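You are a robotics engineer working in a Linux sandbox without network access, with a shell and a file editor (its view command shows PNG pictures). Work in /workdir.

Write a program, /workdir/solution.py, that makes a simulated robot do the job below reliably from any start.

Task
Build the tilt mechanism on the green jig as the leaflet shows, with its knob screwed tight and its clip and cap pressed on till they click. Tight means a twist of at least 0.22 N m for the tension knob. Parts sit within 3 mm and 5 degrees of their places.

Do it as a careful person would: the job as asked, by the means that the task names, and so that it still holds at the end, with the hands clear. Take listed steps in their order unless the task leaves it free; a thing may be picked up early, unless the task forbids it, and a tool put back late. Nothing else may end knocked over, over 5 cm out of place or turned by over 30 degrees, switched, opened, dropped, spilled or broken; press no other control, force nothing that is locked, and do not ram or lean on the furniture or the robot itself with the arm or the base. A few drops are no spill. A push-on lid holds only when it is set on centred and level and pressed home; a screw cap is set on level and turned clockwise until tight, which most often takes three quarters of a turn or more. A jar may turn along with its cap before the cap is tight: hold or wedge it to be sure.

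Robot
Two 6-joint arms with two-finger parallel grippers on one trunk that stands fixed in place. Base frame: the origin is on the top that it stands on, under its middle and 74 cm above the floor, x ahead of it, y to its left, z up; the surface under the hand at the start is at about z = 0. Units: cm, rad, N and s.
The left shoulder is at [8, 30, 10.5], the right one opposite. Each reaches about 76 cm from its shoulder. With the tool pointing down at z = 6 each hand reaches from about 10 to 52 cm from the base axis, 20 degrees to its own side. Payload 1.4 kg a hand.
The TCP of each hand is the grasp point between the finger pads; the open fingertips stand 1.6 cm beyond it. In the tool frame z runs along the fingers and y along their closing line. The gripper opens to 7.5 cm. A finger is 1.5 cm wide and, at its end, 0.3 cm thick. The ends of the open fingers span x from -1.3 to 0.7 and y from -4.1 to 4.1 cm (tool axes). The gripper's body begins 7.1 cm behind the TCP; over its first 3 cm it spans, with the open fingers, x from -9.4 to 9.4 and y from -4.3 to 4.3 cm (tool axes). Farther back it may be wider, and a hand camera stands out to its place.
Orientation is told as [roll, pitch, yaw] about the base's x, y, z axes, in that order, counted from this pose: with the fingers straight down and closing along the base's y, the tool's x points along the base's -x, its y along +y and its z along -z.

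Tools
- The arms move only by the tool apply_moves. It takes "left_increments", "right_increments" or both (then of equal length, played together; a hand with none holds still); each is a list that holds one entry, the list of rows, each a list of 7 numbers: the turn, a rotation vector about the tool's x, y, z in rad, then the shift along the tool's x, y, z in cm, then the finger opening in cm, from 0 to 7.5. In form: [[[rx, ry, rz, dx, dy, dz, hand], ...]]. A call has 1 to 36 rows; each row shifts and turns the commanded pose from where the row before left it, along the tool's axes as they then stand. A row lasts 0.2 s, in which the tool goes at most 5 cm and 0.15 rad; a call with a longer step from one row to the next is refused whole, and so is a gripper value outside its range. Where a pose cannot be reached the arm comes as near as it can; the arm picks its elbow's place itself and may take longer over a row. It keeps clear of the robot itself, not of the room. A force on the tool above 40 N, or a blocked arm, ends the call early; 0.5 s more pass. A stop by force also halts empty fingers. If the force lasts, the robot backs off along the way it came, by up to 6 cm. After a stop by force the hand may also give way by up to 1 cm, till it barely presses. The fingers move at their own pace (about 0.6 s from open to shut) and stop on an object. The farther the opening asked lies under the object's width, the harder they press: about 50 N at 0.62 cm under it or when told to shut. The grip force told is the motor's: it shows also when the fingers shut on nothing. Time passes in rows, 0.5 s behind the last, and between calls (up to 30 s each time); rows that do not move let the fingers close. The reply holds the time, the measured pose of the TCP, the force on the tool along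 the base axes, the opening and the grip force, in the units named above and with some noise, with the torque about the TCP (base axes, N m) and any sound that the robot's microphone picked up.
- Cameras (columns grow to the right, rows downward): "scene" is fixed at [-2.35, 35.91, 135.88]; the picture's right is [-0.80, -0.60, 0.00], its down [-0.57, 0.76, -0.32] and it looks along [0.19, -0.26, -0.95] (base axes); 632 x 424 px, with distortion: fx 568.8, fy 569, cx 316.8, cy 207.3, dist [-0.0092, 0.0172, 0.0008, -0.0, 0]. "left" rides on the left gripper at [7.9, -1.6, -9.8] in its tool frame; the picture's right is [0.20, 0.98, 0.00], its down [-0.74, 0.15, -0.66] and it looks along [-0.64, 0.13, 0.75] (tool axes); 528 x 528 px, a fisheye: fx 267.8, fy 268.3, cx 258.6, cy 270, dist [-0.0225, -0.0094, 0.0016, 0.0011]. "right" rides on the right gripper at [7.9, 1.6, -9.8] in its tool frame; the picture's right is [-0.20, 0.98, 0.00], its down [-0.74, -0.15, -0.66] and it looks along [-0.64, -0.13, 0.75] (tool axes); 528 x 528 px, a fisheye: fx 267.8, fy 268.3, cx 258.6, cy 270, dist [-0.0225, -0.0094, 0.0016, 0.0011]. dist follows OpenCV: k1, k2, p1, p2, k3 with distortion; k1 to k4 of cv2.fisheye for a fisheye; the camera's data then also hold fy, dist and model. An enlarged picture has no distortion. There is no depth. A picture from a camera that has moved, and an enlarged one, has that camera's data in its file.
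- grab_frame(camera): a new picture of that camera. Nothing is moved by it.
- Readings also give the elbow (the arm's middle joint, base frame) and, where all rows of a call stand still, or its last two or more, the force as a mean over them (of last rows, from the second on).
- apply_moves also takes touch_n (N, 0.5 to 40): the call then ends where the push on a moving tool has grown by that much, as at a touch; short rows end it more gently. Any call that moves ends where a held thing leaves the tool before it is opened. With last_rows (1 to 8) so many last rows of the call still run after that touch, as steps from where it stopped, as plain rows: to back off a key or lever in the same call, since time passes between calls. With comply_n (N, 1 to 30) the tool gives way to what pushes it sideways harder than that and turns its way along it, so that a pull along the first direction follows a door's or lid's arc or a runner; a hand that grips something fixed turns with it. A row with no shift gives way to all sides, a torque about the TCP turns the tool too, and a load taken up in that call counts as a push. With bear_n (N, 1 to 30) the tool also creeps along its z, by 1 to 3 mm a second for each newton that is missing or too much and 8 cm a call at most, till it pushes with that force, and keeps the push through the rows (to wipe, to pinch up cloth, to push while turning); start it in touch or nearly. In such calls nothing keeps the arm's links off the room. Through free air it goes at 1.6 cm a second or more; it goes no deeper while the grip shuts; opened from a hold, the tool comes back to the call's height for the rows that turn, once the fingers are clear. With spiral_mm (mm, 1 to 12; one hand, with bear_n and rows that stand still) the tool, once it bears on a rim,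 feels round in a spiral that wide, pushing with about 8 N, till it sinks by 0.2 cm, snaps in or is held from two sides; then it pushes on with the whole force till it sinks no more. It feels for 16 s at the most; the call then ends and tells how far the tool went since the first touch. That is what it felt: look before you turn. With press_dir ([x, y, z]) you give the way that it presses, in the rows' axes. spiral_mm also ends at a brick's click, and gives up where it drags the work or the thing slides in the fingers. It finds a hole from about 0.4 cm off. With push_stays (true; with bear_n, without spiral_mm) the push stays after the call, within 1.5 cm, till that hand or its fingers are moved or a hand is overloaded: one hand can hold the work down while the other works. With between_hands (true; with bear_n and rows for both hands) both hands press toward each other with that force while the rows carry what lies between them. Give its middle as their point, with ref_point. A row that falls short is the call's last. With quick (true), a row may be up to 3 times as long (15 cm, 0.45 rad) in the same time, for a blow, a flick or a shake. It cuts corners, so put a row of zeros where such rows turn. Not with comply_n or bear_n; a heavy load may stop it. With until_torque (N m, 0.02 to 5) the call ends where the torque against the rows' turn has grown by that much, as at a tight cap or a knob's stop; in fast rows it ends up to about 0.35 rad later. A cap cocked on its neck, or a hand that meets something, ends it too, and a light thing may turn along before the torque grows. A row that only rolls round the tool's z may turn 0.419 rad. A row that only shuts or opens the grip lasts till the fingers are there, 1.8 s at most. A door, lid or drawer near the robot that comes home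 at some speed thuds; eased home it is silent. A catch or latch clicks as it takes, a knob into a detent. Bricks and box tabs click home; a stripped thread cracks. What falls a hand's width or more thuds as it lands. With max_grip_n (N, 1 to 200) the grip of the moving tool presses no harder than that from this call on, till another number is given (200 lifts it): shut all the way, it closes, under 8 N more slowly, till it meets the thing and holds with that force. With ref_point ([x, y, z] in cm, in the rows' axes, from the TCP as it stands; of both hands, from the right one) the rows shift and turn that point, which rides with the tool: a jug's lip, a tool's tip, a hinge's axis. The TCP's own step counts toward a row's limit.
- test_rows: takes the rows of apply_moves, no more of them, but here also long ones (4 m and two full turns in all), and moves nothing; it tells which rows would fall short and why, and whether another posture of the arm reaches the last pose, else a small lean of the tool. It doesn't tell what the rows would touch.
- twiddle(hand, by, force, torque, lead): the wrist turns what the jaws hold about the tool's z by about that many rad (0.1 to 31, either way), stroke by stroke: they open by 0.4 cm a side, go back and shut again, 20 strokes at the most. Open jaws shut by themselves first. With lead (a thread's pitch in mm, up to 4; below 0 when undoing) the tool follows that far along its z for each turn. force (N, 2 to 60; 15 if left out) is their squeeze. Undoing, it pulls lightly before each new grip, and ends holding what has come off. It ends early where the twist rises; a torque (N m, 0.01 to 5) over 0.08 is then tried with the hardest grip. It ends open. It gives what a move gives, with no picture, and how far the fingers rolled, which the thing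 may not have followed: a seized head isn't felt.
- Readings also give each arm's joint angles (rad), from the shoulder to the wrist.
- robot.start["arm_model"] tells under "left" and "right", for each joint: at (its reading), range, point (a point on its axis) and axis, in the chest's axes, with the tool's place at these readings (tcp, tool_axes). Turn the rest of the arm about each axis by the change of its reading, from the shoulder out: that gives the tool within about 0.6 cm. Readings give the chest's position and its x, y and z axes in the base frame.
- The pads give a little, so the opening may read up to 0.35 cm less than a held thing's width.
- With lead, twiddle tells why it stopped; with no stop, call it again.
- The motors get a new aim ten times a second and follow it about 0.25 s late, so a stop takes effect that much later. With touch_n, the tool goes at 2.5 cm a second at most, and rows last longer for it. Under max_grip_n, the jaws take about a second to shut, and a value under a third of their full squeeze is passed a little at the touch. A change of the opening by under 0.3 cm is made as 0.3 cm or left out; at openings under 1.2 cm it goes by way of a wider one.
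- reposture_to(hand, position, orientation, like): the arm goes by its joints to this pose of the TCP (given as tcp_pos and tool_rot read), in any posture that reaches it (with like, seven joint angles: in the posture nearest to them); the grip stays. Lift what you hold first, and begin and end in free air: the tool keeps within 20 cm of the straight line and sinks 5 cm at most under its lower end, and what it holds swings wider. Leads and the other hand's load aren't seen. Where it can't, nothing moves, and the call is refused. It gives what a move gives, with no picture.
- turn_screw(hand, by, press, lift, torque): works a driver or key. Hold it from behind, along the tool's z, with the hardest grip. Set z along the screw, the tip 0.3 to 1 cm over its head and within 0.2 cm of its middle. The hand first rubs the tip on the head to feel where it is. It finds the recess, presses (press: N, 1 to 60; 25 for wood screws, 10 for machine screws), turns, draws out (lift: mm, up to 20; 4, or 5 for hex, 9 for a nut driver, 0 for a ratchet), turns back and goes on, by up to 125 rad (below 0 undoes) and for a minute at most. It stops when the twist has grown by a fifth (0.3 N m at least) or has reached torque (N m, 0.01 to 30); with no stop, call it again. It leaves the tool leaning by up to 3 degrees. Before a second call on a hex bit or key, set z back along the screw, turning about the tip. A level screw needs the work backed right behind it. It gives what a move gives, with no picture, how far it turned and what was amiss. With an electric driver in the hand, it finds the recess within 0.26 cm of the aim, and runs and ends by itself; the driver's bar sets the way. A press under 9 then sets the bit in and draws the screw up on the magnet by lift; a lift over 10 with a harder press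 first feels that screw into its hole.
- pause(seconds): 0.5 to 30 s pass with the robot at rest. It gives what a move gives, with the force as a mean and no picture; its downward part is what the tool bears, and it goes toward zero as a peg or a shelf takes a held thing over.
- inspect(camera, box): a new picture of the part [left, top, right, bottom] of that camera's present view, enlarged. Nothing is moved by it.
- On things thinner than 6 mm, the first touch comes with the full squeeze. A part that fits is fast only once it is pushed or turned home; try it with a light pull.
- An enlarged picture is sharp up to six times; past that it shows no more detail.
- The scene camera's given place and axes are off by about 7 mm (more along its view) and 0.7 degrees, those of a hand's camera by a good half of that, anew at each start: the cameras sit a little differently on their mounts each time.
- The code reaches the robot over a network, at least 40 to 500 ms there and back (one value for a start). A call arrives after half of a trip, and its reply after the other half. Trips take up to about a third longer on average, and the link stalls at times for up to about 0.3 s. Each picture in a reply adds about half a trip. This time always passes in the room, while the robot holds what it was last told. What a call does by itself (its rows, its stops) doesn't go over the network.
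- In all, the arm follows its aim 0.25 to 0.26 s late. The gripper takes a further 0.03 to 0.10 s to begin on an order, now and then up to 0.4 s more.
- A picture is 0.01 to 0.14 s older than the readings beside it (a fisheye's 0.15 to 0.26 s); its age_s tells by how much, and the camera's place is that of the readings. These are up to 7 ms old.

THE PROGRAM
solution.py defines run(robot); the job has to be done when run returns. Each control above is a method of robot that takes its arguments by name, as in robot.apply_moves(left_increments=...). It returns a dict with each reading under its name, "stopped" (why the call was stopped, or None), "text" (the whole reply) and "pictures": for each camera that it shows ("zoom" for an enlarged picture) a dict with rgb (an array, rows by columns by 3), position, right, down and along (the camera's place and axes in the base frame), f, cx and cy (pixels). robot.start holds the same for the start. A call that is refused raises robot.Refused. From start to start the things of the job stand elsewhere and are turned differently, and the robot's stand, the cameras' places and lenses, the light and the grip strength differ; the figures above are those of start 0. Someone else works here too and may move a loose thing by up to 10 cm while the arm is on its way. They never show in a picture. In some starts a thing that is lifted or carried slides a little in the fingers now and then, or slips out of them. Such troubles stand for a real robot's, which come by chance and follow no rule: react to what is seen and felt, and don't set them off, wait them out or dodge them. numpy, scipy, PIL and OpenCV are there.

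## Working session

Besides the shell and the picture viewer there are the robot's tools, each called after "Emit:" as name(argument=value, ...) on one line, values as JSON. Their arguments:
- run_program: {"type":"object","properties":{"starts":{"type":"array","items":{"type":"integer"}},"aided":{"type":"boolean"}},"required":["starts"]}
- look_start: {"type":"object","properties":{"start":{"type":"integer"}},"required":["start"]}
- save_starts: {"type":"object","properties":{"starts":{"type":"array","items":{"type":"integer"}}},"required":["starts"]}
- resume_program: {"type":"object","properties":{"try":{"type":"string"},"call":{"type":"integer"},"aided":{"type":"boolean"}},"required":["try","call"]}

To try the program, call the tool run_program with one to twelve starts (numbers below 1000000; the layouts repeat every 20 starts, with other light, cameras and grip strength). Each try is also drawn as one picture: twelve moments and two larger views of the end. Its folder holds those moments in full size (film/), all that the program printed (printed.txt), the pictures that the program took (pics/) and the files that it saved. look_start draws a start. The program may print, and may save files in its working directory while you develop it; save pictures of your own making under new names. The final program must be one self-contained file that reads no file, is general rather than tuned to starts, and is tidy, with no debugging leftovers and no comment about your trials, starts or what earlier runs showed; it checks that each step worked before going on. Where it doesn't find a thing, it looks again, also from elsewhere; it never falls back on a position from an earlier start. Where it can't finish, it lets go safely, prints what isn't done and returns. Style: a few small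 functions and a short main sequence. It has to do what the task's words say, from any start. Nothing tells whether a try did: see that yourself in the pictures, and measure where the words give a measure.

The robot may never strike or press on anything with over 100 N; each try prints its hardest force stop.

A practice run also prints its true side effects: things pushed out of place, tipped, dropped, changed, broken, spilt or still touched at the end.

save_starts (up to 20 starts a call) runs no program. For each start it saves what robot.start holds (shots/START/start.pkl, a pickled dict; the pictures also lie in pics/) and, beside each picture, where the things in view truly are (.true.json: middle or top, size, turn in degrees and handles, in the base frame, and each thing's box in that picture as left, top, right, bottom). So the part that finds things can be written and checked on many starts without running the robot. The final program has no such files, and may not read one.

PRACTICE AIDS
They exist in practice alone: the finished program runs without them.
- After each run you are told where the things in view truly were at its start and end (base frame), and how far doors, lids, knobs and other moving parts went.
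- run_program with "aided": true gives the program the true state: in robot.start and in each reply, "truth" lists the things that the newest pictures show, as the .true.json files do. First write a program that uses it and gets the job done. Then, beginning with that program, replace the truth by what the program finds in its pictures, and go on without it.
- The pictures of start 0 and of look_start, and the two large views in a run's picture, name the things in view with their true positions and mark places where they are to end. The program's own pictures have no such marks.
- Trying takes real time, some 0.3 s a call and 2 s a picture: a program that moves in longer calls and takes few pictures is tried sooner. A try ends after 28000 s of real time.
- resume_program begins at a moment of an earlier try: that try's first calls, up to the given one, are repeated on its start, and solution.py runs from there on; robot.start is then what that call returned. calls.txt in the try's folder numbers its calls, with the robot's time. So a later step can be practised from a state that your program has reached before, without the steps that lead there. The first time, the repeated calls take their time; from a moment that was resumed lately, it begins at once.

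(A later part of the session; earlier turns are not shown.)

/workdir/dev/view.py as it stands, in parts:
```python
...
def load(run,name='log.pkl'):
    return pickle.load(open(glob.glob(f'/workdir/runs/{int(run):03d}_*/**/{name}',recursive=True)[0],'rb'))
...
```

```bash
cd /workdir/src; cat f_plan.py g_cell.py
```

```text
# ---------------------------------------------------------------- planning

TIPS = np.array([0.2, 0.0, 1.6])
RAISE = 2.5
CAMERAS = {side: camera_shape(side) for side in (1, -1)}


def robot_shape():
    """The mast and the arms' feet, in the base frame."""
    body = Shape().round([(6.5, 0), (6.5, 3)]).round([(3.5, 3), (3.5, 40)])
    for y in (-30, 30):
        body.round([(6.0, 0), (6.0, 15)], middle=np.array([6, y, 0]))
    return body


def leaflet_shape():
    return Shape().solid(np.array([(x, y, z) for y in (-22, 22) for x, z in ((13, 0), (21, 26.5), (32, 0))]))


def backed(tools, by=6.5):
    """These tool poses drawn back along the fingers."""
    return tools @ pose(-by * Z)


def hand_shapes(arm, width):
    return [(hand_shape(round(min(width, 7.5), 1), arm.side), np.eye(4)), (CAMERAS[arm.side], np.eye(4))]


def clearance(tools, movers, obstacles):
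    """For each tool pose, the least distance of the shapes that ride with the tool from the obstacle points."""
    result = np.empty(len(tools))
    for index, tool in enumerate(tools):
        near = carry(inv(tool), obstacles[norm(obstacles - tool[:3, 3], axis=1) < 22])
        result[index] = min(shape.distance(carry(inv(place), near)).min(initial=9.0) for shape, place in movers)
    return result


def strain(arm, tools, lift, width, obstacles):
    """How awkward these tool poses are, also shifted by lift and drawn back; infinite where they can't be taken."""
    stations = (tools, shifted(tools, lift), backed(tools))
    joints, slack = arm.solve(tools)
    for others in stations[1:]:
        slack = np.minimum(slack, arm.solve(others, joints)[1])
    cost = np.full(len(tools), np.inf)
    good = slack > 0.05
    room = np.min([clearance(poses[good], hand_shapes(arm, width), obstacles) for poses in stations], axis=0)
    cost[good] = (10 * np.maximum(0, 0.2 - slack[good]) + 0.15 * joints[good, 5] ** 2
                  + 1.5 * np.maximum(0, 1.0 - room) + 40 * np.maximum(0, 0.1 - room))
    return cost


def grasps_of(hold):
    """The tool's poses in the part's frame, by yaw in steps of 15 degrees and by lean."""
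    return np.array([[hand_pose(hold.tips, step * np.pi / 12, lean) @ pose(-TIPS) for lean in hold.leans]
                     for step in range(ROUND)])


def hold_costs(arm, hold, place, lift, play, obstacles):
    """The strain of each grasp of this hold on a part at this place."""
    grasps = grasps_of(hold)
    steps = np.round(np.multiply(hold.yaws, 12 / np.pi)).astype(int) % ROUND
    tools = (place @ grasps[steps]).reshape(-1, 4, 4)
    costs = np.full(grasps.shape[:2], np.inf)
    costs[steps] = strain(arm, tools, lift, hold.width + play, obstacles).reshape(len(steps), -1)
    return costs + hold.cost / 2 + np.abs(hold.leans) / 2 + 4 * np.maximum(0, np.abs(hold.leans) - 0.5)


class Plan:
    """Which arm takes a part and how, and where it brings it."""

    def __init__(self, cost=np.inf, arm=None, hold=None, grasp=None, goal=None):
        self.cost, self.arm, self.hold, self.grasp, self.goal = cost, arm, hold, grasp, goal


def survey_grasps(arms, part, place, lift, play, obstacles):
    return {(arm, hold): hold_costs(arm, hold, place, lift, play, obstacles) for arm in arms for hold in part.holds}


def best_plan(part, taking, leaving, goal):
    """The easiest grasp that serves both for taking the part and for leaving it at goal."""
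    best = Plan()
    for (arm, hold), costs in taking.items():
        for turn in range(part.symmetry):
            total = costs + np.roll(leaving[arm, hold], -turn * ROUND // part.symmetry, axis=0)
            index = np.unravel_index(np.argmin(total), total.shape)
            if total[index] < best.cost:
                best = Plan(total[index], arm, hold, grasps_of(hold)[index], goal @ flat(yaw=2 * np.pi * turn / part.symmetry))
    return best


def free_spots(part, obstacles):
    """Poses on the table before and beside the jig where the part has room around it."""
    yaws = np.arange(-2, 3) * np.pi / 4 + heading(part.seat) if part.symmetry == 1 else [0.0]
    spots = np.array([flat((x, y, 0), yaw) for x in np.arange(-22, 3, 4) for y in np.arange(-24, 25, 4) for yaw in yaws])
    room = clearance(spots, [(part.shape, np.eye(4))], obstacles)
    return spots[np.argsort(-np.minimum(room, 5) + norm(spots[:, :3, 3] + 12 * X, axis=1) / 50)[:min(30, (room > 2).sum())]]


def plan_carry(arms, part, start, obstacles):
    """The easiest way to bring the part from start to its seat, or else to a spot from which that is easier."""
    taking = survey_grasps(arms, part, start, RAISE * Z, 2.0, obstacles)
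    seating = survey_grasps(arms, part, part.seat, part.before(1.3), 0.8, obstacles)
    best = best_plan(part, taking, seating, part.seat)
    if best.cost > 4.0:
        for spot in free_spots(part, obstacles) if part.lying == 0 else ():
            resting = survey_grasps(arms, part, spot, RAISE * Z, 2.0, obstacles)
            plan = best_plan(part, taking, resting, spot)
            plan.cost += best_plan(part, resting, seating, part.seat).cost + 1.5
            best = min(best, plan, key=lambda one: one.cost)
            if best.cost < 4.5:
                break
    if best.cost > 30:
        raise Trouble(f"no hand can take the {part.name} where it lies")
    return best


def route(arm, goal, load, obstacles):
    """Postures that lead to the goal over all obstacles, rising no more than that takes."""
    end, slack = arm.solve(goal)
    if slack < 0:
        raise Trouble(f"the {arm.name} arm can't reach its goal")
    movers = hand_shapes(arm, arm.width) + load
    best = (-np.inf, [end])
    for first, second in sorted(itertools.product(np.arange(5) * 0.11, repeat=2), key=sum):
        postures = [np.maximum(joints - rise * np.eye(6)[1], arm.chain.limits[:, 0] + 0.05)
                    for joints, rise in ((arm.joints, first), (end, second))] + [end]
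        tools = arm.forward(np.vstack([np.linspace(a, b, 2 + int(np.abs(b - a).max() / 0.06))
                                       for a, b in zip([arm.joints] + postures, postures)]))[0]
        height = np.min([(tools @ place @ np.c_[shape.skin, np.ones(len(shape.skin))].T)[:, 2].min(axis=1)
                         for shape, place in movers], axis=0)
        room = np.minimum(clearance(tools, movers, obstacles), height - 2.0)
        away = [norm(gap(ending, tools) * [8, 8, 8, 1, 1, 1], axis=1) for ending in tools[[0, -1]]]
        needed = np.minimum(2.0, np.minimum(room[0] + 0.25 * away[0], room[-1] + 0.25 * away[1]) - 0.3)
        best = max(best, ((room - needed).min(), postures), key=lambda option: option[0])
        if best[0] > 0:
            break
    return best[1]


# ---------------------------------------------------------------- the work cell

LOOSE = np.r_[[0.01] * 2, 0.3, [3.0] * 2, 0.15]
FIXED = np.r_[[0.02] * 3, [0.5] * 3]
TIGHT = 0.55
IN_HAND = np.array([0.01, 0.03, 0.02, 0.15, 0.03, 0.1])


class Cell:
    """The two arms, and where each part is believed to be."""

    def __init__(self, robot):
        self.robot = robot
        self.arms = [Arm(robot, "left"), Arm(robot, "right")]
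        self.places, self.fitted = {}, []
        self.fixtures = []

    def shapes(self, but=None):
        return [(JIG, np.eye(4))] + [(part.shape, place) for part, place in self.places.items() if part is not but]

    def obstacles(self, but=None):
        return np.vstack([carry(place, shape.skin) for shape, place in self.shapes(but) + self.fixtures])

    def travel(self, arm, goal, part=None, held=None):
        for other in self.arms:
            if other is not arm:
                self.park(other)
        arm.swing(route(arm, goal, [(part.shape, held)] if part else [], self.obstacles(part)))

    def park(self, arm):
        goal = arm.base @ hand_pose((8, 52 * arm.side, 17), 1.45 * arm.side, 0.2)
        if norm(gap(arm.tool, goal)[3:]) > 6:
            arm.swing(route(arm, goal, [], self.obstacles()))


def study_fingers(arm):
    """Finds how the hand camera sits, from pictures of the fingers."""
    for opening in (2.0, 4.0, 6.0):
        arm.fingers(opening)
        arm.rest()
        pictures = [Picture(picture.data, arm.given_mount) for picture in (arm.look(), arm.look(arm.tool[:3, 3], 4.5))]
        fit = locate(hand_shape(round(arm.width, 2), arm.side), pictures[::-1], np.eye(4), [0.007] * 3 + [0.8] * 3, 1.6)
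        note("fingers", arm.name, fit.share, gap(np.eye(4), fit.pose), arm.width)
        arm.finger_fit = max(fit, arm.finger_fit or fit, key=lambda one: one.share)
    arm.calibrate()


def viewpoints(cell, arm, count):
    """Tool poses from which the jig is seen, as unlike each other as the arm allows."""
    bearing = np.arctan2(*-carry(arm.base, arm.chain.points[0])[1::-1])
    tools = []
    for yaw, lean, roll, height in itertools.product((0, -0.5, 0.5, -1.0, 1.0), (0.35, 0.1, 0.55), (0, -0.3, 0.3), (24, 28)):
        axes = hand_pose(Z, bearing + yaw, lean)[:3, :3] @ rot(X * roll)
        ray = axes @ (-0.36, 0, 0.93)
        tools.append(pose(ray * height / ray[2] - axes @ arm.given_mount[:3, 3], axes))
    tools = np.array(tools)
    joints, slack = arm.solve(tools)
    good = (slack > 0.08) & (tools[:, 2, 3] > 13) & (clearance(tools, hand_shapes(arm, 7.5), cell.obstacles()) > 4.5)
    tools, joints, chosen = tools[good], joints[good], [0]
    while len(chosen) < count:
        chosen.append(np.argmax(norm(joints[:, None] - joints[chosen], axis=2).min(axis=1)))
    return tools[chosen]


def study_jig(cell, arm):
    """Calibrates the arm on several views of the jig."""
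    arm.fingers(7.5)
    for tool in viewpoints(cell, arm, 7):
        cell.travel(arm, tool)
        arm.rest()
        picture = arm.look()
        fit = locate(JIG, [picture], np.eye(4), [0.1] * 3 + [3.0] * 3, 5.0 if len(arm.views) < 3 else 3.0, (0, -0.07, 0.07))
        note("view", arm.name, fit.share, gap(np.eye(4), fit.pose))
        if fit.share > 0.6:
            arm.views.append((arm.joints, inv(fit.pose) @ picture.pose))
            arm.calibrate()
    if len(arm.views) < 4:
        raise Trouble(f"the {arm.name} camera doesn't see the jig")


def sight(cell, arm, part, guess, reach, spread):
    """Fits a part near its guessed pose in new pictures of the hand camera."""
    arm.rest()
    middle = part.shape.skin.mean(axis=0)
    size = norm(part.shape.skin - middle, axis=1).max()
    pictures = [arm.look(carry(guess, middle), size + reach + 0.5)]
    if size > 5:
        pictures.insert(0, arm.look())
    turns = (0,) if part.symmetry == ROUND or reach < 0.8 else (0, -0.1, 0.1) if part.symmetry < 8 else (0, -0.26, 0.26)
    fit = locate(part.shape, pictures, guess, spread, reach, turns, cell.shapes(part))
    if part.symmetry == ROUND:
        fit.pose = fit.pose @ flat(yaw=heading(guess) - heading(fit.pose))
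    note("sight", part.name, fit.share, gap(guess, fit.pose), fit.pose[2, 3])
    show(pictures[-1], (part.shape, fit.pose))
    return fit


def turned_spread(frame, spread):
    """The covariance, in the outer axes, of a spread that is told in the frame's axes."""
    turn = np.kron(np.eye(2), frame[:3, :3])
    return turn @ np.diag(spread ** 2) @ turn.T


# ---------------------------------------------------------------- handling a part

class Load:
    """A part in a hand: its pose in the tool's frame, where it is to go, and the jig's pose as that arm sees it."""

    def __init__(self, part, plan, held):
        self.part, self.arm, self.hold, self.goal = part, plan.arm, plan.hold, plan.goal
        self.held, self.jig = held, np.eye(4)

    @property
    def pose(self):
        return self.arm.tool @ self.held

    def tool_at(self, shift):
        """The tool's pose when the part is this far from its goal."""
        return self.jig @ shifted(self.goal, shift) @ inv(self.held)

    def left(self):
        """How far the part still has to go along its way."""
        return gap(self.pose, self.jig @ self.goal)[3:] @ self.part.way


def pick(cell, part):
    """Takes the part up in such a way that it can be brought on."""
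    plan = plan_carry(cell.arms, part, cell.places[part], cell.obstacles(part))
    note("plan", part.name, plan.cost, plan.arm.name, plan.hold.width, heading(cell.places[part] @ plan.grasp @ pose(axes=DOWN)), np.arccos(-plan.grasp[2, 2]), plan.goal[:3, 3])
    arm = plan.arm
    arm.fingers(plan.hold.width + 2.0)
    cell.travel(arm, backed(cell.places[part] @ plan.grasp))
    hover_hook(cell, arm, part, plan)
    for back, reach in ((2.0, 2.0), (0.0, 0.5)):
        cell.places[part] = sight(cell, arm, part, cell.places[part], reach, LOOSE).pose
        arm.settle(backed(cell.places[part] @ plan.grasp, back), 0.3 if back else 0.1)
    held = inv(arm.tool) @ cell.places[part]
    arm.fingers(0)
    arm.rest()
    note("grip", arm.width, arm.reply[arm.name + "_gripper_force"], arm.force, held[:3, 3])
    held = shifted(held, -Y * carry(held, plan.hold.tips)[1])
    arm.glide(shifted(arm.tool, RAISE * Z))
    fit = sight(cell, arm, part, arm.tool @ held, 0.5, turned_spread(arm.tool, IN_HAND))
    note("in hand", gap(held, inv(arm.tool) @ fit.pose), arm.width, arm.force)
    return Load(part, plan, inv(arm.tool) @ fit.pose)


def align(cell, load, shift, focus=np.zeros(3)):
    """Brings the held part to its goal plus shift by sight, so that its point focus is right."""
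    arm, part, across = load.arm, load.part, 1 - 0.7 * np.abs(load.part.way)
    for attempt in range(4):
        arm.rest()
        target = carry(load.jig @ shifted(load.goal, shift), focus)
        pictures = [arm.look(), arm.look(target, 4.0)]
        others = [(shape, load.jig @ place) for shape, place in cell.shapes(part)]
        seen = refine(JIG, pictures, load.jig, FIXED, (0.4, 0.25, 0.15, 0.1, 0.06, 0.05), others[1:] + [(part.shape, load.pose)])
        fit = refine(part.shape, pictures, load.pose, turned_spread(arm.tool, IN_HAND), (0.15, 0.1, 0.06, 0.05), others)
        change = gap(load.held, inv(arm.tool) @ fit.pose)
        load.jig, load.held = seen.pose, inv(arm.tool) @ fit.pose
        miss = carry(load.pose, focus) - carry(load.jig @ shifted(load.goal, shift), focus)
        note("align", seen.share, fit.share, "jig", gap(np.eye(4), load.jig), "held", change, "miss", miss)
        if attempt and norm(miss * across) < 0.12:
            break
        arm.settle(load.tool_at(shift), 0.07, across, 0.7)
    show(pictures[0], (JIG, load.jig), (part.shape, fit.pose))
    show(pictures[1], (JIG, load.jig), (part.shape, fit.pose))


def rub(arm, way, angle, reach):
    """Moves the hand to and fro across the way that it pushes."""
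    across = rot(way * angle) @ circle(way, 1)[0]
    arm.play([shifted(arm.aim, reach * np.sin(row * np.pi / 4) * across) for row in range(1, 9)])


def slide_in(load, until=0.0, lag=0.4):
    """Feeds the part along its way till it is that far from its seat, rubbing it free where it catches."""
    arm, way = load.arm, load.part.way
    ahead = arm.error(shifted(arm.tool, way))[3:]
    hanging, rubs = min(0.0, gap(arm.reading, arm.aim)[3:] @ ahead), 0
    for _ in range(70):
        left, behind = load.left() - until, gap(arm.reading, arm.aim)[3:] @ ahead - hanging
        note("   push", left, "lag", behind, "off", gap(load.tool_at(until * -way), arm.tool), arm.force, arm.width)
        if left < 0.1 or rubs == 9:
            break
        if behind < lag:
            arm.move(np.r_[0, 0, 0, ahead * min(0.5, lag + 0.15 - behind)], 0.3)
        else:
            rub(arm, ahead / norm(ahead), 1.1 * rubs, 0.25 + 0.04 * rubs)
            rubs += 1
    return left


def press(load, most, beyond=0.0):
    """Pushes the part on, till it clicks, is that far beyond its seat or the tool trails its command by most."""
    arm = load.arm
    ahead, arm.sounds = arm.error(shifted(arm.tool, load.part.way))[3:], []
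    for _ in range(30):
        behind = gap(arm.reading, arm.aim)[3:] @ ahead
        note("   press", load.left(), "lag", behind, "off", gap(load.tool_at(np.zeros(3)), arm.tool), arm.force, arm.width)
        if behind > most or load.left() < -beyond or arm.sounds:
            break
        arm.move(np.r_[0, 0, 0, ahead * 0.3], 0.3)


def let_go(cell, load):
    """Eases off, opens the fingers a little and draws them back."""
    arm = load.arm
    arm.glide(arm.tool)
    arm.fingers(load.hold.width + 0.9)
    cell.places[load.part] = load.goal
    arm.glide(backed(arm.tool))


def circling(cell, load, tool):
    """The tool's pose turned clockwise about the stud, in steps of 0.07 rad, as far as the arm can take it."""
    axis = load.jig @ pose(STUD)
    tools = np.array([axis @ flat(yaw=-0.07 * step) @ inv(axis) @ tool for step in range(40)])
    good = (load.arm.solve(tools)[1] > 0.12) & (clearance(tools, hand_shapes(load.arm, 6.0), cell.obstacles(KNOB)) > 0.5)
    return tools[:np.argmin(np.r_[good, False])]


def tighten(arm, stroke):
    """Turns on in small steps along the stroke while the twist is high; tells whether the knob got tight."""
    nearest = np.argmin(norm(gap(stroke, arm.tool)[:, :3], axis=1))
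    for count, tool in enumerate(stroke[nearest + 1:]):
        arm.trace(tool[None])
        arm.rest()
        note("   twist", arm.torque, gap(arm.reading, arm.aim), arm.width)
        if arm.torque[2] > TIGHT or (count > 1 and arm.torque[2] < TIGHT / 3):
            break
    return arm.torque[2] > TIGHT


def screw(cell, load):
    """Turns the knob down the stud, stroke by stroke, until it is tight."""
    arm = load.arm
    grips = [load.jig @ hand_pose(STUD + 11.6 * Z, yaw, 0.45) @ pose(-TIPS) for yaw in np.arange(-0.6, 2.4, 0.1)]
    stroke = max((circling(cell, load, tool) for tool in grips), key=len)
    note("stroke", len(stroke), heading(stroke[0] @ pose(axes=DOWN)))
    first = circling(cell, load, shifted(arm.tool, -0.4 * Z))
    if len(first) > 2:
        arm.trace(first[2::2], until_torque=0.35)
    for _ in range(int(60 / 0.07 / len(stroke))):
        arm.glide(arm.tool)
        arm.fingers(6.0)
        arm.trace(shifted(stroke, 0.3 * Z)[np.argmin(norm(gap(stroke, arm.tool)[:, :3], axis=1))::-2])
        arm.fingers(0)
        free = arm.trace(stroke[2::2], until_torque=0.35)
        note("turned", free, arm.torque, gap(arm.reading, arm.aim), arm.width)
        if not free and tighten(arm, stroke):
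            return
    raise Trouble("the tension knob doesn't get tight")
```

```bash
cd /workdir/src; cat y_dev.py z0.py z1.py z2.py; echo ------; sed -n '/^def thumb/,$p' ../runs/017_start0/solution.py; echo -----; cat ../dev/s1.py ../dev/s2.py ../dev/s3.py ../dev/t2.py ../dev/ov.py; ls ../runs ../runs/018*; ls ../shots
```

```text
import pickle as _pk, time as _tm, os as _os
np.set_printoptions(precision=2, suppress=True, linewidth=220)
_T0 = _tm.time(); _LOG = []; _N = [0]
def _fmt(a):
    if isinstance(a, np.ndarray):
        if a.shape == (6,): a = np.r_[np.degrees(a[:3]), a[3:]]
        return '[' + ' '.join(f'{v:.2f}' for v in a.ravel()) + ']'
    return f'{a:.2f}' if isinstance(a, float) else str(a)
def note(*args):
    with open('notes.txt', 'a') as f: f.write(f'{len(_LOG):4d} ' + ' '.join(_fmt(a) for a in args) + '\n')
def overlay(pic, *items):
    im = (255 * (pic.data['rgb'] / 255.) ** .7).astype(np.uint8)
    for j, (shape, T) in enumerate(items):
        m, uv, n = pic.outline(shape, T)
        for p, q in zip(uv, n):
            t = np.array([-q[1], q[0]]) * 1.0
            cv2.line(im, tuple(((p - t) * 16).astype(int)), tuple(((p + t) * 16).astype(int)), [(255, 0, 255), (0, 255, 255), (255, 255, 0)][j % 3], 1, cv2.LINE_AA, 4)
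    return im
def show(pic, *items):
    _os.makedirs('ov', exist_ok=True); _N[0] += 1
    cv2.imwrite(f'ov/{len(_LOG):04d}_{_N[0]:03d}.jpg', overlay(pic, *items)[:, :, ::-1], [1, 92])
class Spy:
    """Logs every call; can first replay the log of an earlier try."""
    def __init__(s, robot, replay=None, upto=0):
        s.robot, s.start, s.old = robot, robot.start, []
        if replay:
            s.start, old = _pk.load(open(replay, 'rb')); s.old = old[:upto]
        s.Refused = getattr(robot, 'Refused', Exception)
    def __getattr__(s, name):
        def call(**kw):
            if len(_LOG) < len(s.old):
                n, k, r = s.old[len(_LOG)]
                assert n == name, (len(_LOG), n, name)
                r = dict(r)
                if r.get('pictures'): r['pictures'] = {c: dict(p, rgb=cv2.imdecode(p['rgb'], 1)) for c, p in r['pictures'].items()}
            else:
                r = getattr(s.robot, name)(**kw)
            keep = dict(r)
            if r.get('pictures'): keep['pictures'] = {c: dict(p, rgb=cv2.imencode('.png', p['rgb'])[1]) for c, p in r['pictures'].items()}
            _LOG.append((name, kw, keep))
            extra = [l for l in r['text'].split('\n') if not l.startswith(('time', 'left_', 'right_', 'chest', 'left joints allow', 'right joints allow')) and l.strip()]
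            if name not in ('grab_frame', 'inspect') and extra: note('   >>', name, ' | '.join(extra)[:300])
            return r
        return call
    def save(s):
        _pk.dump((s.start, _LOG), open('calls.pkl', 'wb'))
        note('real time', _tm.time() - _T0, 'cpu', _tm.process_time())
def _named():
    g = dict(globals()); d = {k: v for k, v in g.items() if isinstance(v, (Part, Shape)) or (isinstance(v, type) and v.__module__ == Part.__module__)}
    for p in PARTS:
        d[p.name + '.shape'] = p.shape
        for i, h in enumerate(p.holds): d[f'{p.name}.{i}'] = h
    return d
def checkpoint(tag, *state):
    ids = {id(v): k for k, v in _named().items()}
    class P(_pk.Pickler):
        def persistent_id(s, o): return 'robot' if isinstance(o, Spy) else ids.get(id(o))
    _os.makedirs('cp', exist_ok=True); note('CHECKPOINT', tag)
    with open(f'cp/{len(_LOG)}.pkl', 'wb') as f: P(f).dump(state)
def restore(robot, run, call):
    import glob
    d = dict(_named(), robot=robot)
    class U(_pk.Unpickler):
        def persistent_load(s, k): return d[k]
    _LOG.extend([('old', {}, {})] * call)
    return U(open(glob.glob(f'/workdir/runs/{run}*/cp/{call}.pkl')[0], 'rb')).load()
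def true_places(start):
    t = {x['name']: x for x in start['truth']}
    jig = pose([*t['mounting plate']['centre'][:2], 0]); out = {}
    for part in PARTS:
        x = t.get(part.name)
        if x is None: continue
        turn, off = {'height lever': (90, 5.4), 'rocker housing': (0, 6.3), 'pivot pin': (90, -3.35), 'pin clip': (90, 0)}.get(part.name, (0, 0))
        out[part] = inv(jig) @ flat([*x['centre'][:2], part.lying], np.radians(x['yaw'] + turn)) @ pose([off, 0, 0])
    return jig, out

def setup(robot):
    cell = Cell(robot)
    cell.jig, cell.places = true_places(robot.start)
    jig = cell.jig
    for arm in cell.arms: arm.base = inv(jig)
    cell.fixtures = [(robot_shape(), inv(jig)), (leaflet_shape(), np.eye(4))]
    for arm in cell.arms:
        cell.park(arm)
        study_fingers(arm)
    for arm in cell.arms:
        study_jig(cell, arm)
        note('flaws', arm.flaws / FLAW_SPREAD)
    return cell

def hover_hook(cell, arm, part, plan):
    r = arm.robot.grab_frame(camera=arm.name)
    t = dict(r, truth=r['truth'] + [dict(name='mounting plate', centre=cell.jig[:3, 3])])
    now = true_places(t)[1].get(part)
    if now is not None and norm(gap(now, cell.places[part])[3:]) > 1.0:
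        note('MOVED', part.name, gap(cell.places[part], now))
        cell.places[part] = now @ flat(yaw=heading(cell.places[part]) - heading(now)) if part.symmetry == ROUND else now
        cell.travel(arm, backed(cell.places[part] @ plan.grasp))

def tell(cell, arm, part):
    r = arm.robot.grab_frame(camera=arm.name)
    note('TRUTH', [(_fmt(t['centre'] - cell.jig[:3, 3]), t['yaw'], t['tilt'], t['foot_top_z']) for t in r['truth'] if t['name'] == part.name])

def bring(cell, part):
    while True:
        load = pick(cell, part); arm = load.arm
        if load.goal[2, 3] > 0.5: break
        cell.travel(arm, load.tool_at(RAISE * Z), part, load.held)
        arm.settle(load.tool_at(0.1 * Z), 0.15)
        let_go(cell, load)
    cell.travel(arm, load.tool_at(part.before(1.3)), part, load.held)
    arm.glide(load.tool_at(part.before(0.8)), 1.0)
    align(cell, load, part.before(0.35), 8.25 * X * (part is PIN))
    return load

def finish(cell, load):
    arm, part = load.arm, load.part
    arm.rest(); show(arm.look(carry(load.jig, load.goal[:3, 3]), 6), (JIG, load.jig), (part.shape, load.jig @ load.goal))
    tell(cell, arm, part)
    let_go(cell, load)
    sight(cell, arm, part, load.jig @ load.goal, 0.5, LOOSE)
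    tell(cell, arm, part)

def run(robot):
    spy = Spy(robot)
    try: job(spy)
    finally: spy.save()

def job(robot):
    cell = setup(robot)
    for part in PARTS[:8]:
        checkpoint(part.name, cell)
        load = bring(cell, part)
        checkpoint(part.name + ' aligned', cell, load)
        if part is HOUSING:
            slide_in(load, 3.0)
            align(cell, load, 2.9 * Z, -5.7 * X)
        if part is CLIP:
            slide_in(load, 1.5); press(load, 2.6, 0.6)
        else:
            left = slide_in(load); press(load, 0.5, 0.5)
        finish(cell, load)
    load = bring(cell, KNOB)
    checkpoint('knob aligned', cell, load)
    slide_in(load, 0.6); press(load, 0.4, 0)
    arm = load.arm
    arm.rest(); show(arm.look(carry(load.jig, load.goal[:3, 3]), 6), (JIG, load.jig)); tell(cell, arm, KNOB)
    checkpoint('knob on', cell, load)
def scene_zoom(robot, lens, point, radius):
    local = carry(inv(camera_pose(lens)), [point])
    size = np.array(lens["rgb"].shape[1::-1])
    half = np.clip(lens["f"] * radius / local[0, 2], size.min() / 12, size.min() / 2)
    middle = np.clip(lens_pixels(lens, local)[0], half, size - half)
    return robot.inspect(camera="scene", box=np.r_[middle - half, middle + half].round().astype(int).tolist())
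def view_of(arm, point):
    out = point - carry(arm.base, arm.chain.points[0])
    tools = []
    for height, lean in itertools.product((30, 26, 22), (0.2, 0.35, 0.05, 0.5, -0.1, 0.65)):
        axes = hand_pose(Z, np.arctan2(out[1], out[0]), lean)[:3, :3]
        ray = axes @ (-0.25, 0, 0.97)
        tools.append(pose(point + ray * height / ray[2] - axes @ arm.given_mount[:3, 3], axes))
    tools = np.array(tools); good = (arm.solve(tools)[1] > 0.08) & (tools[:, 2, 3] > 14)
    return tools[good]
def job(robot):
    cell = Cell(robot)
    cell.fixtures = [(robot_shape(), np.eye(4))]
    cell.shapes = lambda but=None: []
    for arm in cell.arms: cell.park(arm)
    robot.pause(seconds=0.5)
    r = robot.grab_frame(camera='scene'); lens = r['pictures']['scene']
    for t in r['truth']:
        if t['name'] == 'mounting plate': scene_zoom(robot, lens, [*t['centre'][:2], 1], 18)
        elif t['name'] in [p.name for p in PARTS] and t['name'] != 'pin clip': scene_zoom(robot, lens, t['centre'], max(t['size']) / 2 + 5)
    for arm in cell.arms:
        for p in ((22, 48), (46, 42), (50, 22), (17, 10)):
            tools = view_of(arm, np.array([p[0], p[1] * arm.side, 0.]))
            note(p, len(tools))
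            if len(tools): cell.travel(arm, tools[0]); arm.rest(); arm.look()
------
def thumb(cell, load, top):
    arm = load.arm
    arm.fingers(0)
    yaw = heading(arm.tool @ pose(axes=DOWN))
    tools = np.array([load.jig @ hand_pose(top, yaw, lean) @ pose(-TIPS) for lean in np.arange(0.05, 0.6, 0.05)])
    cost = strain(arm, tools, 1.0 * Z, 0.0, cell.obstacles(load.part)) + np.arange(len(tools)) * 0.1
    note(cost); tool = tools[np.argmin(cost)]
    arm.glide(shifted(tool, 1.5 * Z))
    arm.settle(shifted(tool, 0.6 * Z), 0.1)
    ahead, arm.sounds = arm.error(shifted(arm.tool, -Z))[3:], []
    for _ in range(30):
        behind = gap(arm.reading, arm.aim)[3:] @ ahead
        note("   thumb", "lag", behind, "off", gap(tool, arm.tool), arm.force, arm.width)
        if behind > 3.2 or arm.sounds or not arm.move(np.r_[0, 0, 0, ahead * 0.25], 0.3): break
    tell(cell, arm, load.part)
    arm.rest(); show(arm.look(top, 5), (load.part.shape, load.jig @ load.goal))
    arm.glide(shifted(arm.tool, 1.0 * Z)); arm.glide(backed(arm.tool))
    tell(cell, arm, load.part)
def job(robot):
    cell, load = restore(robot, '016', 712); arm = load.arm
    slide_in(load, 0.4); press(load, 0.6, 0.5)
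    finish(cell, load)
    thumb(cell, load, STUD + 14.7 * Z)
    for a in cell.arms: cell.park(a)
-----
from lg import *
from view import montage
def pics(run,s):
    st,L=calls(run,s); out=[]
    for n,kw,r in L:
        if n in('grab_frame','inspect'):
            p=dict(list(r['pictures'].values())[0]); p['rgb']=cv2.imdecode(p['rgb'],1); out.append((n,kw['camera'],p,r))
    return st,out
if __name__=='__main__':
    ims=[]
    for s in range(100,110):
        st,P=pics(18,s); ims.append(P[0][2]['rgb']); print(s,P[0][2]['position'],P[0][2]['f'],P[0][2]['rgb'].shape, [t['name'] for t in st['truth'] if t['name'] not in [u['name'] for u in P[0][3]['truth']]])
    ims=[cv2.resize(i,(530,356),interpolation=cv2.INTER_AREA) for i in ims[:9]]
    cv2.imwrite('/workdir/pics/a.png',np.vstack([np.hstack(ims[i:i+3]) for i in (0,3,6)])[:,:,::-1])
from s1 import *
import collections
def table_tone(pic):
    g=np.mgrid[10:55:2.,-50:51:2.,0:1].reshape(3,-1).T
    px=pic.pixels(g); px=px[pic.shows(px)]
    t=sample(pic.tone,px[None])[0]
    warm=(t[:,0]-t[:,2]>0.15)
    return np.median(t[warm],axis=0)
M=np.array([[1/3,1/3,1/3],[1,-1,0],[0,1,-1]])
if __name__=='__main__':
  ims=[]
  for s in (100,102,104,106,107,108):
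    st,P=pics(18,s)
    for k in (0,-6 if s%4 else -2):
        n,cam,p,r=P[k]; pic=Picture(p,camera_pose(p)); t=table_tone(pic); print(s,cam,(M@t).round(2))
        f=(pic.tone-t)@M.T
        ims.append(np.clip(128+f[...,[1,0,2]]*[400,100,300],0,255).astype(np.uint8))
  montage(ims,'/workdir/pics/a.png',4,400)
  res=collections.defaultdict(list)
  for s in range(100,110):
    st,P=pics(18,s); t=table_tone(Picture(P[0][2],camera_pose(P[0][2])))
    res['table'].append(M@t)
    names=[x for x in P[0][3]['truth'] if x['name'] in [p.name for p in PARTS]]
    pic=Picture(P[0][2],camera_pose(P[0][2]))
    f=(pic.tone-t)@M.T
    for x in names:
        l,tp,r,b=x['box']; c=f[max(tp,0):b+1,max(l,0):r+1].reshape(-1,3); d=norm(c*[.3,1,1],axis=1); c=c[d>=np.percentile(d,80)]
        res[x['name']].append(np.median(c,axis=0))
  for k,v in res.items(): v=np.array(v); print(f'{k:16s}',v.min(0),np.median(v,0),v.max(0))
from s2 import *
SPOT={'rubber stop':[(.75,0,1.4),(-.75,0,1.4),(0,.75,1.4),(0,-.75,1.4)],'height lever':[(-11.5,0,1.33)],'rocker housing':[(-3,0,2.58),(-6,0,2.58)],'pivot pin':[(x,0,.2) for x in(-.7,1,3,5)],'pin clip':[(0,0,5.5)],
 'spring cup':[(1.2,0,.3),(-1.2,0,.3),(0,1.2,.3),(0,-1.2,.3)],'tension spring':[(1.45,0,3.8),(-1.45,0,3.8),(0,1.45,3.8),(0,-1.45,3.8)],'thrust disc':[(1.2,0,.9),(-1.2,0,.9),(0,1.2,.9),(0,-1.2,.9)],'tension knob':[(1.7,0,3),(-1.7,0,3),(0,1.7,3),(0,-1.7,3)],'knob cap':[(0,0,1.8)]}
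res=collections.defaultdict(list); sh=collections.defaultdict(list)
for s in range(100,110):
    st,P=pics(18,s); jig,pl=true_places(st); pic=Picture(P[0][2],camera_pose(P[0][2])); t=table_tone(pic); f=(pic.tone-t)@M.T
    zs=[Picture(p[2],pic.pose) for p in P if p[0]=='inspect']
    zs=[Picture(p[2],camera_pose(p[2])) for p in P if p[0]=='inspect']
    for part,T in pl.items():
        T=jig@T; c=carry(T,part.shape.skin.mean(0))
        z=min(zs,key=lambda z:norm(z.pixels(c)[0]-z.size/2)/z.scale(c))
        fit=locate(part.shape,[z],T,LOOSE,2.5,(0,)); sh[part.name].append(fit.share)
        if fit.share>.4: res[part.name].append(np.median(sample(f.astype(np.float32),pic.pixels(carry(fit.pose,SPOT[part.name]))[None])[0],axis=0))
        if part is PIN and fit.share>.4: res['wood'].append(np.median(sample(f.astype(np.float32),pic.pixels(carry(fit.pose,[(1,-2,-1.6),(6,-2.5,-1.6),(6.5,-6,-1.6)]))[None])[0],axis=0))
        if part in(CUP,DISC,STOP): sh[part.name+' as others'].append(max(locate(o.shape,[z],fit.pose,LOOSE,1.,(0,)).share for o in (CUP,DISC,STOP) if o is not part))
    if s==100: print(zs[0].size,zs[0].data['f'],zs[0].data['cx'],norm(zs[0].pose-pic.pose))
for k,v in res.items(): v=np.array(v); print(f'{k:16s}',v.min(0),np.median(v,0),v.max(0))
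for k,v in sh.items(): print(f'{k:26s}',np.array(v))
import sys,json,glob,pickle,time; sys.path.insert(0,'/workdir')
from solution import *
class Rb: pass
def fake(s):
    rb=Rb(); rb.start=pickle.load(open(f'/workdir/shots/{s}/start.pkl','rb')); rb.start['truth']=json.load(open(glob.glob(f'/workdir/shots/{s}/pics/*scene*.true.json')[0]))['things']
    cell=Cell(rb); jig,cell.places=true_places(rb.start)
    for arm in cell.arms: arm.base=inv(jig)
    cell.fixtures=[(robot_shape(),inv(jig)),(leaflet_shape(),np.eye(4))]
    return cell
if __name__=='__main__':
  for s in map(int,sys.argv[1:]) if sys.argv[1:] else range(20):
    cell=fake(s); out=[]; t=time.time()
    for part in PARTS:
        txt=part.name.split()[1][:4]
        while part in cell.places:
            try: p=plan_carry(cell.arms,part,cell.places[part],cell.obstacles(part))
            except Trouble: txt+=' XXXXX'; break
            txt+=f' {p.cost:.1f}{p.arm.name[0]}{np.arctan2(-p.grasp[0,2]*np.cos(heading(p.grasp@pose(axes=DOWN)))-p.grasp[1,2]*np.sin(heading(p.grasp@pose(axes=DOWN))),-p.grasp[2,2])*-100:.0f}'+('*' if p.hold.cost else '')
            if norm(p.goal[:3,3]-part.seat[:3,3])<.01: break
            cell.places[part]=p.goal
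        out.append(txt)
        cell.places[part]=part.seat
    print(f'{s:2d}','|'.join(out),round(time.time()-t),flush=True)
"""ov.py RUN[:START] cols size FROM-TO|N ... : montage of overlays by call number"""
import sys,glob,cv2,os
sys.path.insert(0,'/workdir/dev')
from view import montage
run,*st=sys.argv[1].split(':')
d=sorted(glob.glob(f'/workdir/runs/{int(run):03d}_start{st[0] if st else "*"}'))[0] if run!='w' else '/tmp/w'
fs=[]
for a in sys.argv[4:]:
    lo,hi=(a.split('-')+[a])[:2]
    fs+=[f for f in sorted(glob.glob(d+'/ov/*.jpg')) if int(lo)<=int(os.path.basename(f)[:4])<=int(hi)]
montage([cv2.imread(f)[:,:,::-1] for f in fs],'/workdir/pics/a.png',int(sys.argv[2]),int(sys.argv[3]),[os.path.basename(f)[:4] for f in fs]); print(len(fs))
../runs:
002_start1
003_start2
004_start0
005_start0
006_start0
007_start1
007_start8
008_start0
009_start0
010_start0
011_start0
012_start0
013_start0
014_start0
015_start0
016_start0
017_start0
018_start100
018_start101
018_start102
018_start103
018_start104
018_start105
018_start106
018_start107
018_start108
018_start109

../runs/018_start100:
calls.pkl
calls.txt
film
film.png
notes.txt
pics
printed.txt
solution.py

../runs/018_start101:
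calls.pkl
calls.txt
film
film.png
notes.txt
pics
printed.txt
solution.py

../runs/018_start102:
calls.pkl
calls.txt
film
film.png
notes.txt
pics
printed.txt
solution.py

../runs/018_start103:
calls.pkl
calls.txt
film
film.png
notes.txt
pics
printed.txt
solution.py

../runs/018_start104:
calls.pkl
calls.txt
film
film.png
notes.txt
pics
printed.txt
solution.py

../runs/018_start105:
calls.pkl
calls.txt
film
film.png
notes.txt
pics
printed.txt
solution.py

../runs/018_start106:
calls.pkl
calls.txt
film
film.png
notes.txt
pics
printed.txt
solution.py

../runs/018_start107:
calls.pkl
calls.txt
film
film.png
notes.txt
pics
printed.txt
solution.py

../runs/018_start108:
calls.pkl
calls.txt
film
film.png
notes.txt
pics
printed.txt
solution.py

../runs/018_start109:
calls.pkl
calls.txt
film
film.png
notes.txt
pics
printed.txt
solution.py
0
1
10
11
12
13
14
15
16
17
18
19
2
3
4
5
6
7
8
9
```

```bash
cd /workdir/dev; cat lg.py view.py; python3 s1.py; python3 -c "
import json,glob
t=json.load(open(glob.glob('/workdir/shots/6/pics/*scene*.true.json')[0]))
for x in t['things']: print(x)
print(t.keys())"
```

```text
import sys,json,glob,pickle,time; sys.path.insert(0,'/workdir')
from solution import *
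import solution as S
def rundir(run,start=None): return sorted(glob.glob(f'/workdir/runs/{int(run):03d}_start{"*" if start is None else start}'))[0]
def calls(run,start=None): return pickle.load(open(rundir(run,start)+'/calls.pkl','rb'))
def reading(r,h): return pose(r[h+'_tcp_pos'],Rotation.from_euler('xyz',r[h+'_tool_rot']).as_matrix()@DOWN)
def dump(run,a,b,start=None,h=None):
    st,L=calls(run,start); prev={k:reading(L[a-1][2],k) for k in('left','right')}
    for i in range(a,b):
        n,kw,r=L[i]
        if n in('grab_frame','inspect'): continue
        hh=h or ('left' if 'left_increments' in kw else 'right' if 'right_increments' in kw else hh)
        T=prev[hh].copy(); rows=kw.get(hh+'_increments',[[]])[0]
        for row in rows: T=T@pose(row[3:6],rot(row[:3]))
        N=reading(r,hh)
        print(i+1,n[:5],len(rows),'cmd',S._fmt(gap(prev[hh],T)),'got',S._fmt(gap(prev[hh],N)),'F',r[hh+'_ft_force'],r[hh+'_wrist_torque'],'w',r[hh+'_grip_width'],'t',r['time'],'STOP' if r['stopped'] else ''); prev[hh]=N
def ortho(pic,origin,u,v,ur,vr,k,g=0.5):
    """picture of the plane origin + a*u + b*v, with grid ticks"""
    a=np.arange(ur[0],ur[1],1/k); b=np.arange(vr[1],vr[0],-1/k); A,B=np.meshgrid(a,b)
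    P=np.array(origin,float)+A[...,None]*np.array(u,float)+B[...,None]*np.array(v,float)
    im=sample(pic.data['rgb'],pic.pixels(P).reshape(*A.shape,2)); im=(255*(im/255.)**g).astype(np.uint8)
    for t in np.arange(np.ceil(ur[0]*2)/2,ur[1],.5):
        x=int((t-ur[0])*k); im[::6,x]=(255,0,255) if t%1==0 else (0,255,255)
        if t%1==0: cv2.putText(im,f'{t:.0f}',(x+2,im.shape[0]-4),0,.45,(255,255,0),1)
    for t in np.arange(np.ceil(vr[0]*2)/2,vr[1],.5):
        y=min(int((vr[1]-t)*k),im.shape[0]-1); im[y,::6]=(255,0,255) if t%1==0 else (0,255,255)
        if t%1==0: cv2.putText(im,f'{t:.0f}',(2,y-2),0,.45,(255,255,0),1)
    return im
if __name__=='__main__': dump(int(sys.argv[1]),int(sys.argv[2]),int(sys.argv[3]),sys.argv[5] if len(sys.argv)>5 else None,sys.argv[4])
import pickle,sys,cv2,numpy as np,re,glob
def load(run,name='log.pkl'):
    return pickle.load(open(glob.glob(f'/workdir/runs/{int(run):03d}_*/**/{name}',recursive=True)[0],'rb'))
def montage(ims,out,cols=3,size=528,tags=None):
    o=[]
    for i,im in enumerate(ims):
        h,w=im.shape[:2]; k=size/max(h,w); im=cv2.resize(im,None,fx=k,fy=k,interpolation=cv2.INTER_AREA if k<1 else cv2.INTER_CUBIC)
        c=np.zeros((size,size,3),np.uint8); c[:im.shape[0],:im.shape[1]]=im[:size,:size]
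        if tags: cv2.putText(c,tags[i],(4,16),0,0.5,(255,0,255),1,cv2.LINE_AA)
        o.append(c)
    while len(o)%cols: o.append(np.zeros_like(o[0]))
    cv2.imwrite(out,np.vstack([np.hstack(o[i:i+cols]) for i in range(0,len(o),cols)])[:,:,::-1])
def gam(im,g=0.6): return (255*(im/255.)**g).astype(np.uint8)
if __name__=='__main__':
    L=load(sys.argv[1]); S=[e for e in L if re.search(sys.argv[2],e['tag'])]
    montage([gam(e['pic']['rgb'],0.7) for e in S],'/workdir/pics/a.png',int(sys.argv[3]) if len(sys.argv)>3 else 3,int(sys.argv[4]) if len(sys.argv)>4 else 528,[e['tag'] for e in S])
100 [ 11.04  32.56 102.37] 429.7 (424, 632, 3) ['mounting plate', 'stock box', 'stock box', 'tilt mechanism leaflet']
101 [-12.   -36.46  87.01] 568.8 (424, 632, 3) ['pin rest', 'mounting plate', 'stock box', 'tilt mechanism leaflet', 'stock box']
102 [  9.09  15.7  108.27] 529.0 (424, 632, 3) ['mounting plate', 'stock box', 'pin rest', 'tilt mechanism leaflet', 'stock box']
103 [  4.91 -14.91  98.8 ] 392.5 (424, 632, 3) ['pin rest', 'mounting plate', 'stock box', 'tilt mechanism leaflet', 'stock box']
104 [-33.81  87.75 143.9 ] 568.8 (424, 632, 3) ['pin rest', 'mounting plate', 'stock box', 'stock box', 'tilt mechanism leaflet']
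105 [ -6.35  22.67 101.78] 451.6 (424, 632, 3) ['mounting plate', 'tilt mechanism leaflet', 'pin rest', 'stock box', 'stock box']
106 [  0.76   6.19 114.56] 556.2 (424, 632, 3) ['pin rest', 'mounting plate', 'stock box', 'tilt mechanism leaflet', 'stock box']
107 [ 13.67  13.3  102.64] 457.9 (424, 632, 3) ['pin rest', 'mounting plate', 'stock box', 'stock box', 'tilt mechanism leaflet']
108 [-14.24  18.73 138.27] 568.8 (424, 632, 3) ['mounting plate', 'pin rest', 'stock box', 'tilt mechanism leaflet', 'stock box']
109 [ 10.76  36.2  108.57] 496.1 (424, 632, 3) ['mounting plate', 'tilt mechanism leaflet', 'stock box', 'pin rest', 'stock box']
{'name': 'rubber stop', 'centre': [22.2, 9.6, 0.7], 'size': [2.2, 2.2, 1.5], 'yaw': 127.0, 'tilt': 0, 'foot_top_z': [0.0, 1.5], 'box': [298, 242, 309, 253]}
{'name': 'height lever', 'centre': [52.6, 48.8, 0.7], 'size': [2.9, 17.1, 1.4], 'yaw': -148.0, 'tilt': 0, 'foot_top_z': [0.0, 1.4], 'box': [101, 100, 148, 130]}
{'name': 'rocker housing', 'centre': [44.7, 32.3, 2.6], 'size': [17.4, 5.6, 5.2], 'yaw': 164.0, 'tilt': 0, 'foot_top_z': [0.0, 5.2], 'box': [179, 113, 223, 183]}
{'name': 'pivot pin', 'centre': [34.5, -10.1, 2.6], 'size': [1.8, 1.8, 9.7], 'yaw': -76.0, 'tilt': 90, 'foot_top_z': [1.5, 3.6], 'box': [392, 172, 408, 216]}
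{'name': 'spring cup', 'centre': [15.0, -2.2, 0.6], 'size': [4.2, 4.2, 1.2], 'yaw': -149.0, 'tilt': 0, 'foot_top_z': [0.0, 1.2], 'box': [348, 274, 369, 295]}
{'name': 'tension spring', 'centre': [43.0, -23.4, 2.0], 'size': [3.4, 3.4, 4.0], 'yaw': 15.0, 'tilt': 0, 'foot_top_z': [0.0, 4.0], 'box': [449, 149, 469, 169]}
{'name': 'thrust disc', 'centre': [24.8, -31.0, 0.5], 'size': [3.8, 3.8, 0.9], 'yaw': -169.0, 'tilt': 0, 'foot_top_z': [0.0, 0.9], 'box': [485, 235, 504, 253]}
{'name': 'pin clip', 'centre': [35.8, -14.8, 3.8], 'size': [2.4, 1.2, 5.6], 'yaw': -76.0, 'tilt': 0, 'foot_top_z': [1.0, 6.6], 'box': [413, 179, 430, 192]}
{'name': 'tension knob', 'centre': [42.2, -33.3, 1.5], 'size': [5.0, 5.0, 3.0], 'yaw': 119.0, 'tilt': 0, 'foot_top_z': [0.0, 3.0], 'box': [491, 153, 517, 177]}
{'name': 'knob cap', 'centre': [23.5, 24.5, 0.9], 'size': [3.2, 3.2, 1.8], 'yaw': -125.0, 'tilt': 0, 'foot_top_z': [0.0, 1.8], 'box': [225, 230, 241, 246]}
{'name': 'pin rest', 'centre': [35.2, -12.4, 1.4], 'size': [9.0, 8.0, 2.7], 'yaw': -76.0, 'tilt': 0, 'foot_top_z': [0.0, 2.7], 'box': [383, 172, 432, 215]}
{'name': 'mounting plate', 'centre': [41.4, 8.0, 6.6], 'size': [20.4, 15.2, 11.1], 'yaw': -90.0, 'tilt': 0, 'foot_top_z': [1.0, 12.1], 'box': [267, 127, 362, 197]}
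{'name': 'stock box', 'centre': [68.9, -38.0, 5.0], 'size': [22.0, 15.0, 10.0], 'yaw': -92.0, 'tilt': 0, 'foot_top_z': [0.0, 10.0], 'box': [470, 3, 586, 88]}
{'name': 'tilt mechanism leaflet', 'centre': [66.2, 5.8, 13.3], 'size': [42.0, 19.3, 26.5], 'yaw': -91.0, 'tilt': 0, 'foot_top_z': [0.0, 26.5], 'box': [225, -10, 442, 105]}
{'name': 'stock box', 'centre': [69.9, 55.0, 4.5], 'size': [17.0, 13.0, 9.0], 'yaw': -87.0, 'tilt': 0, 'foot_top_z': [0.0, 9.0], 'box': [66, -7, 159, 66]}
dict_keys(['time_s', 'things'])
```

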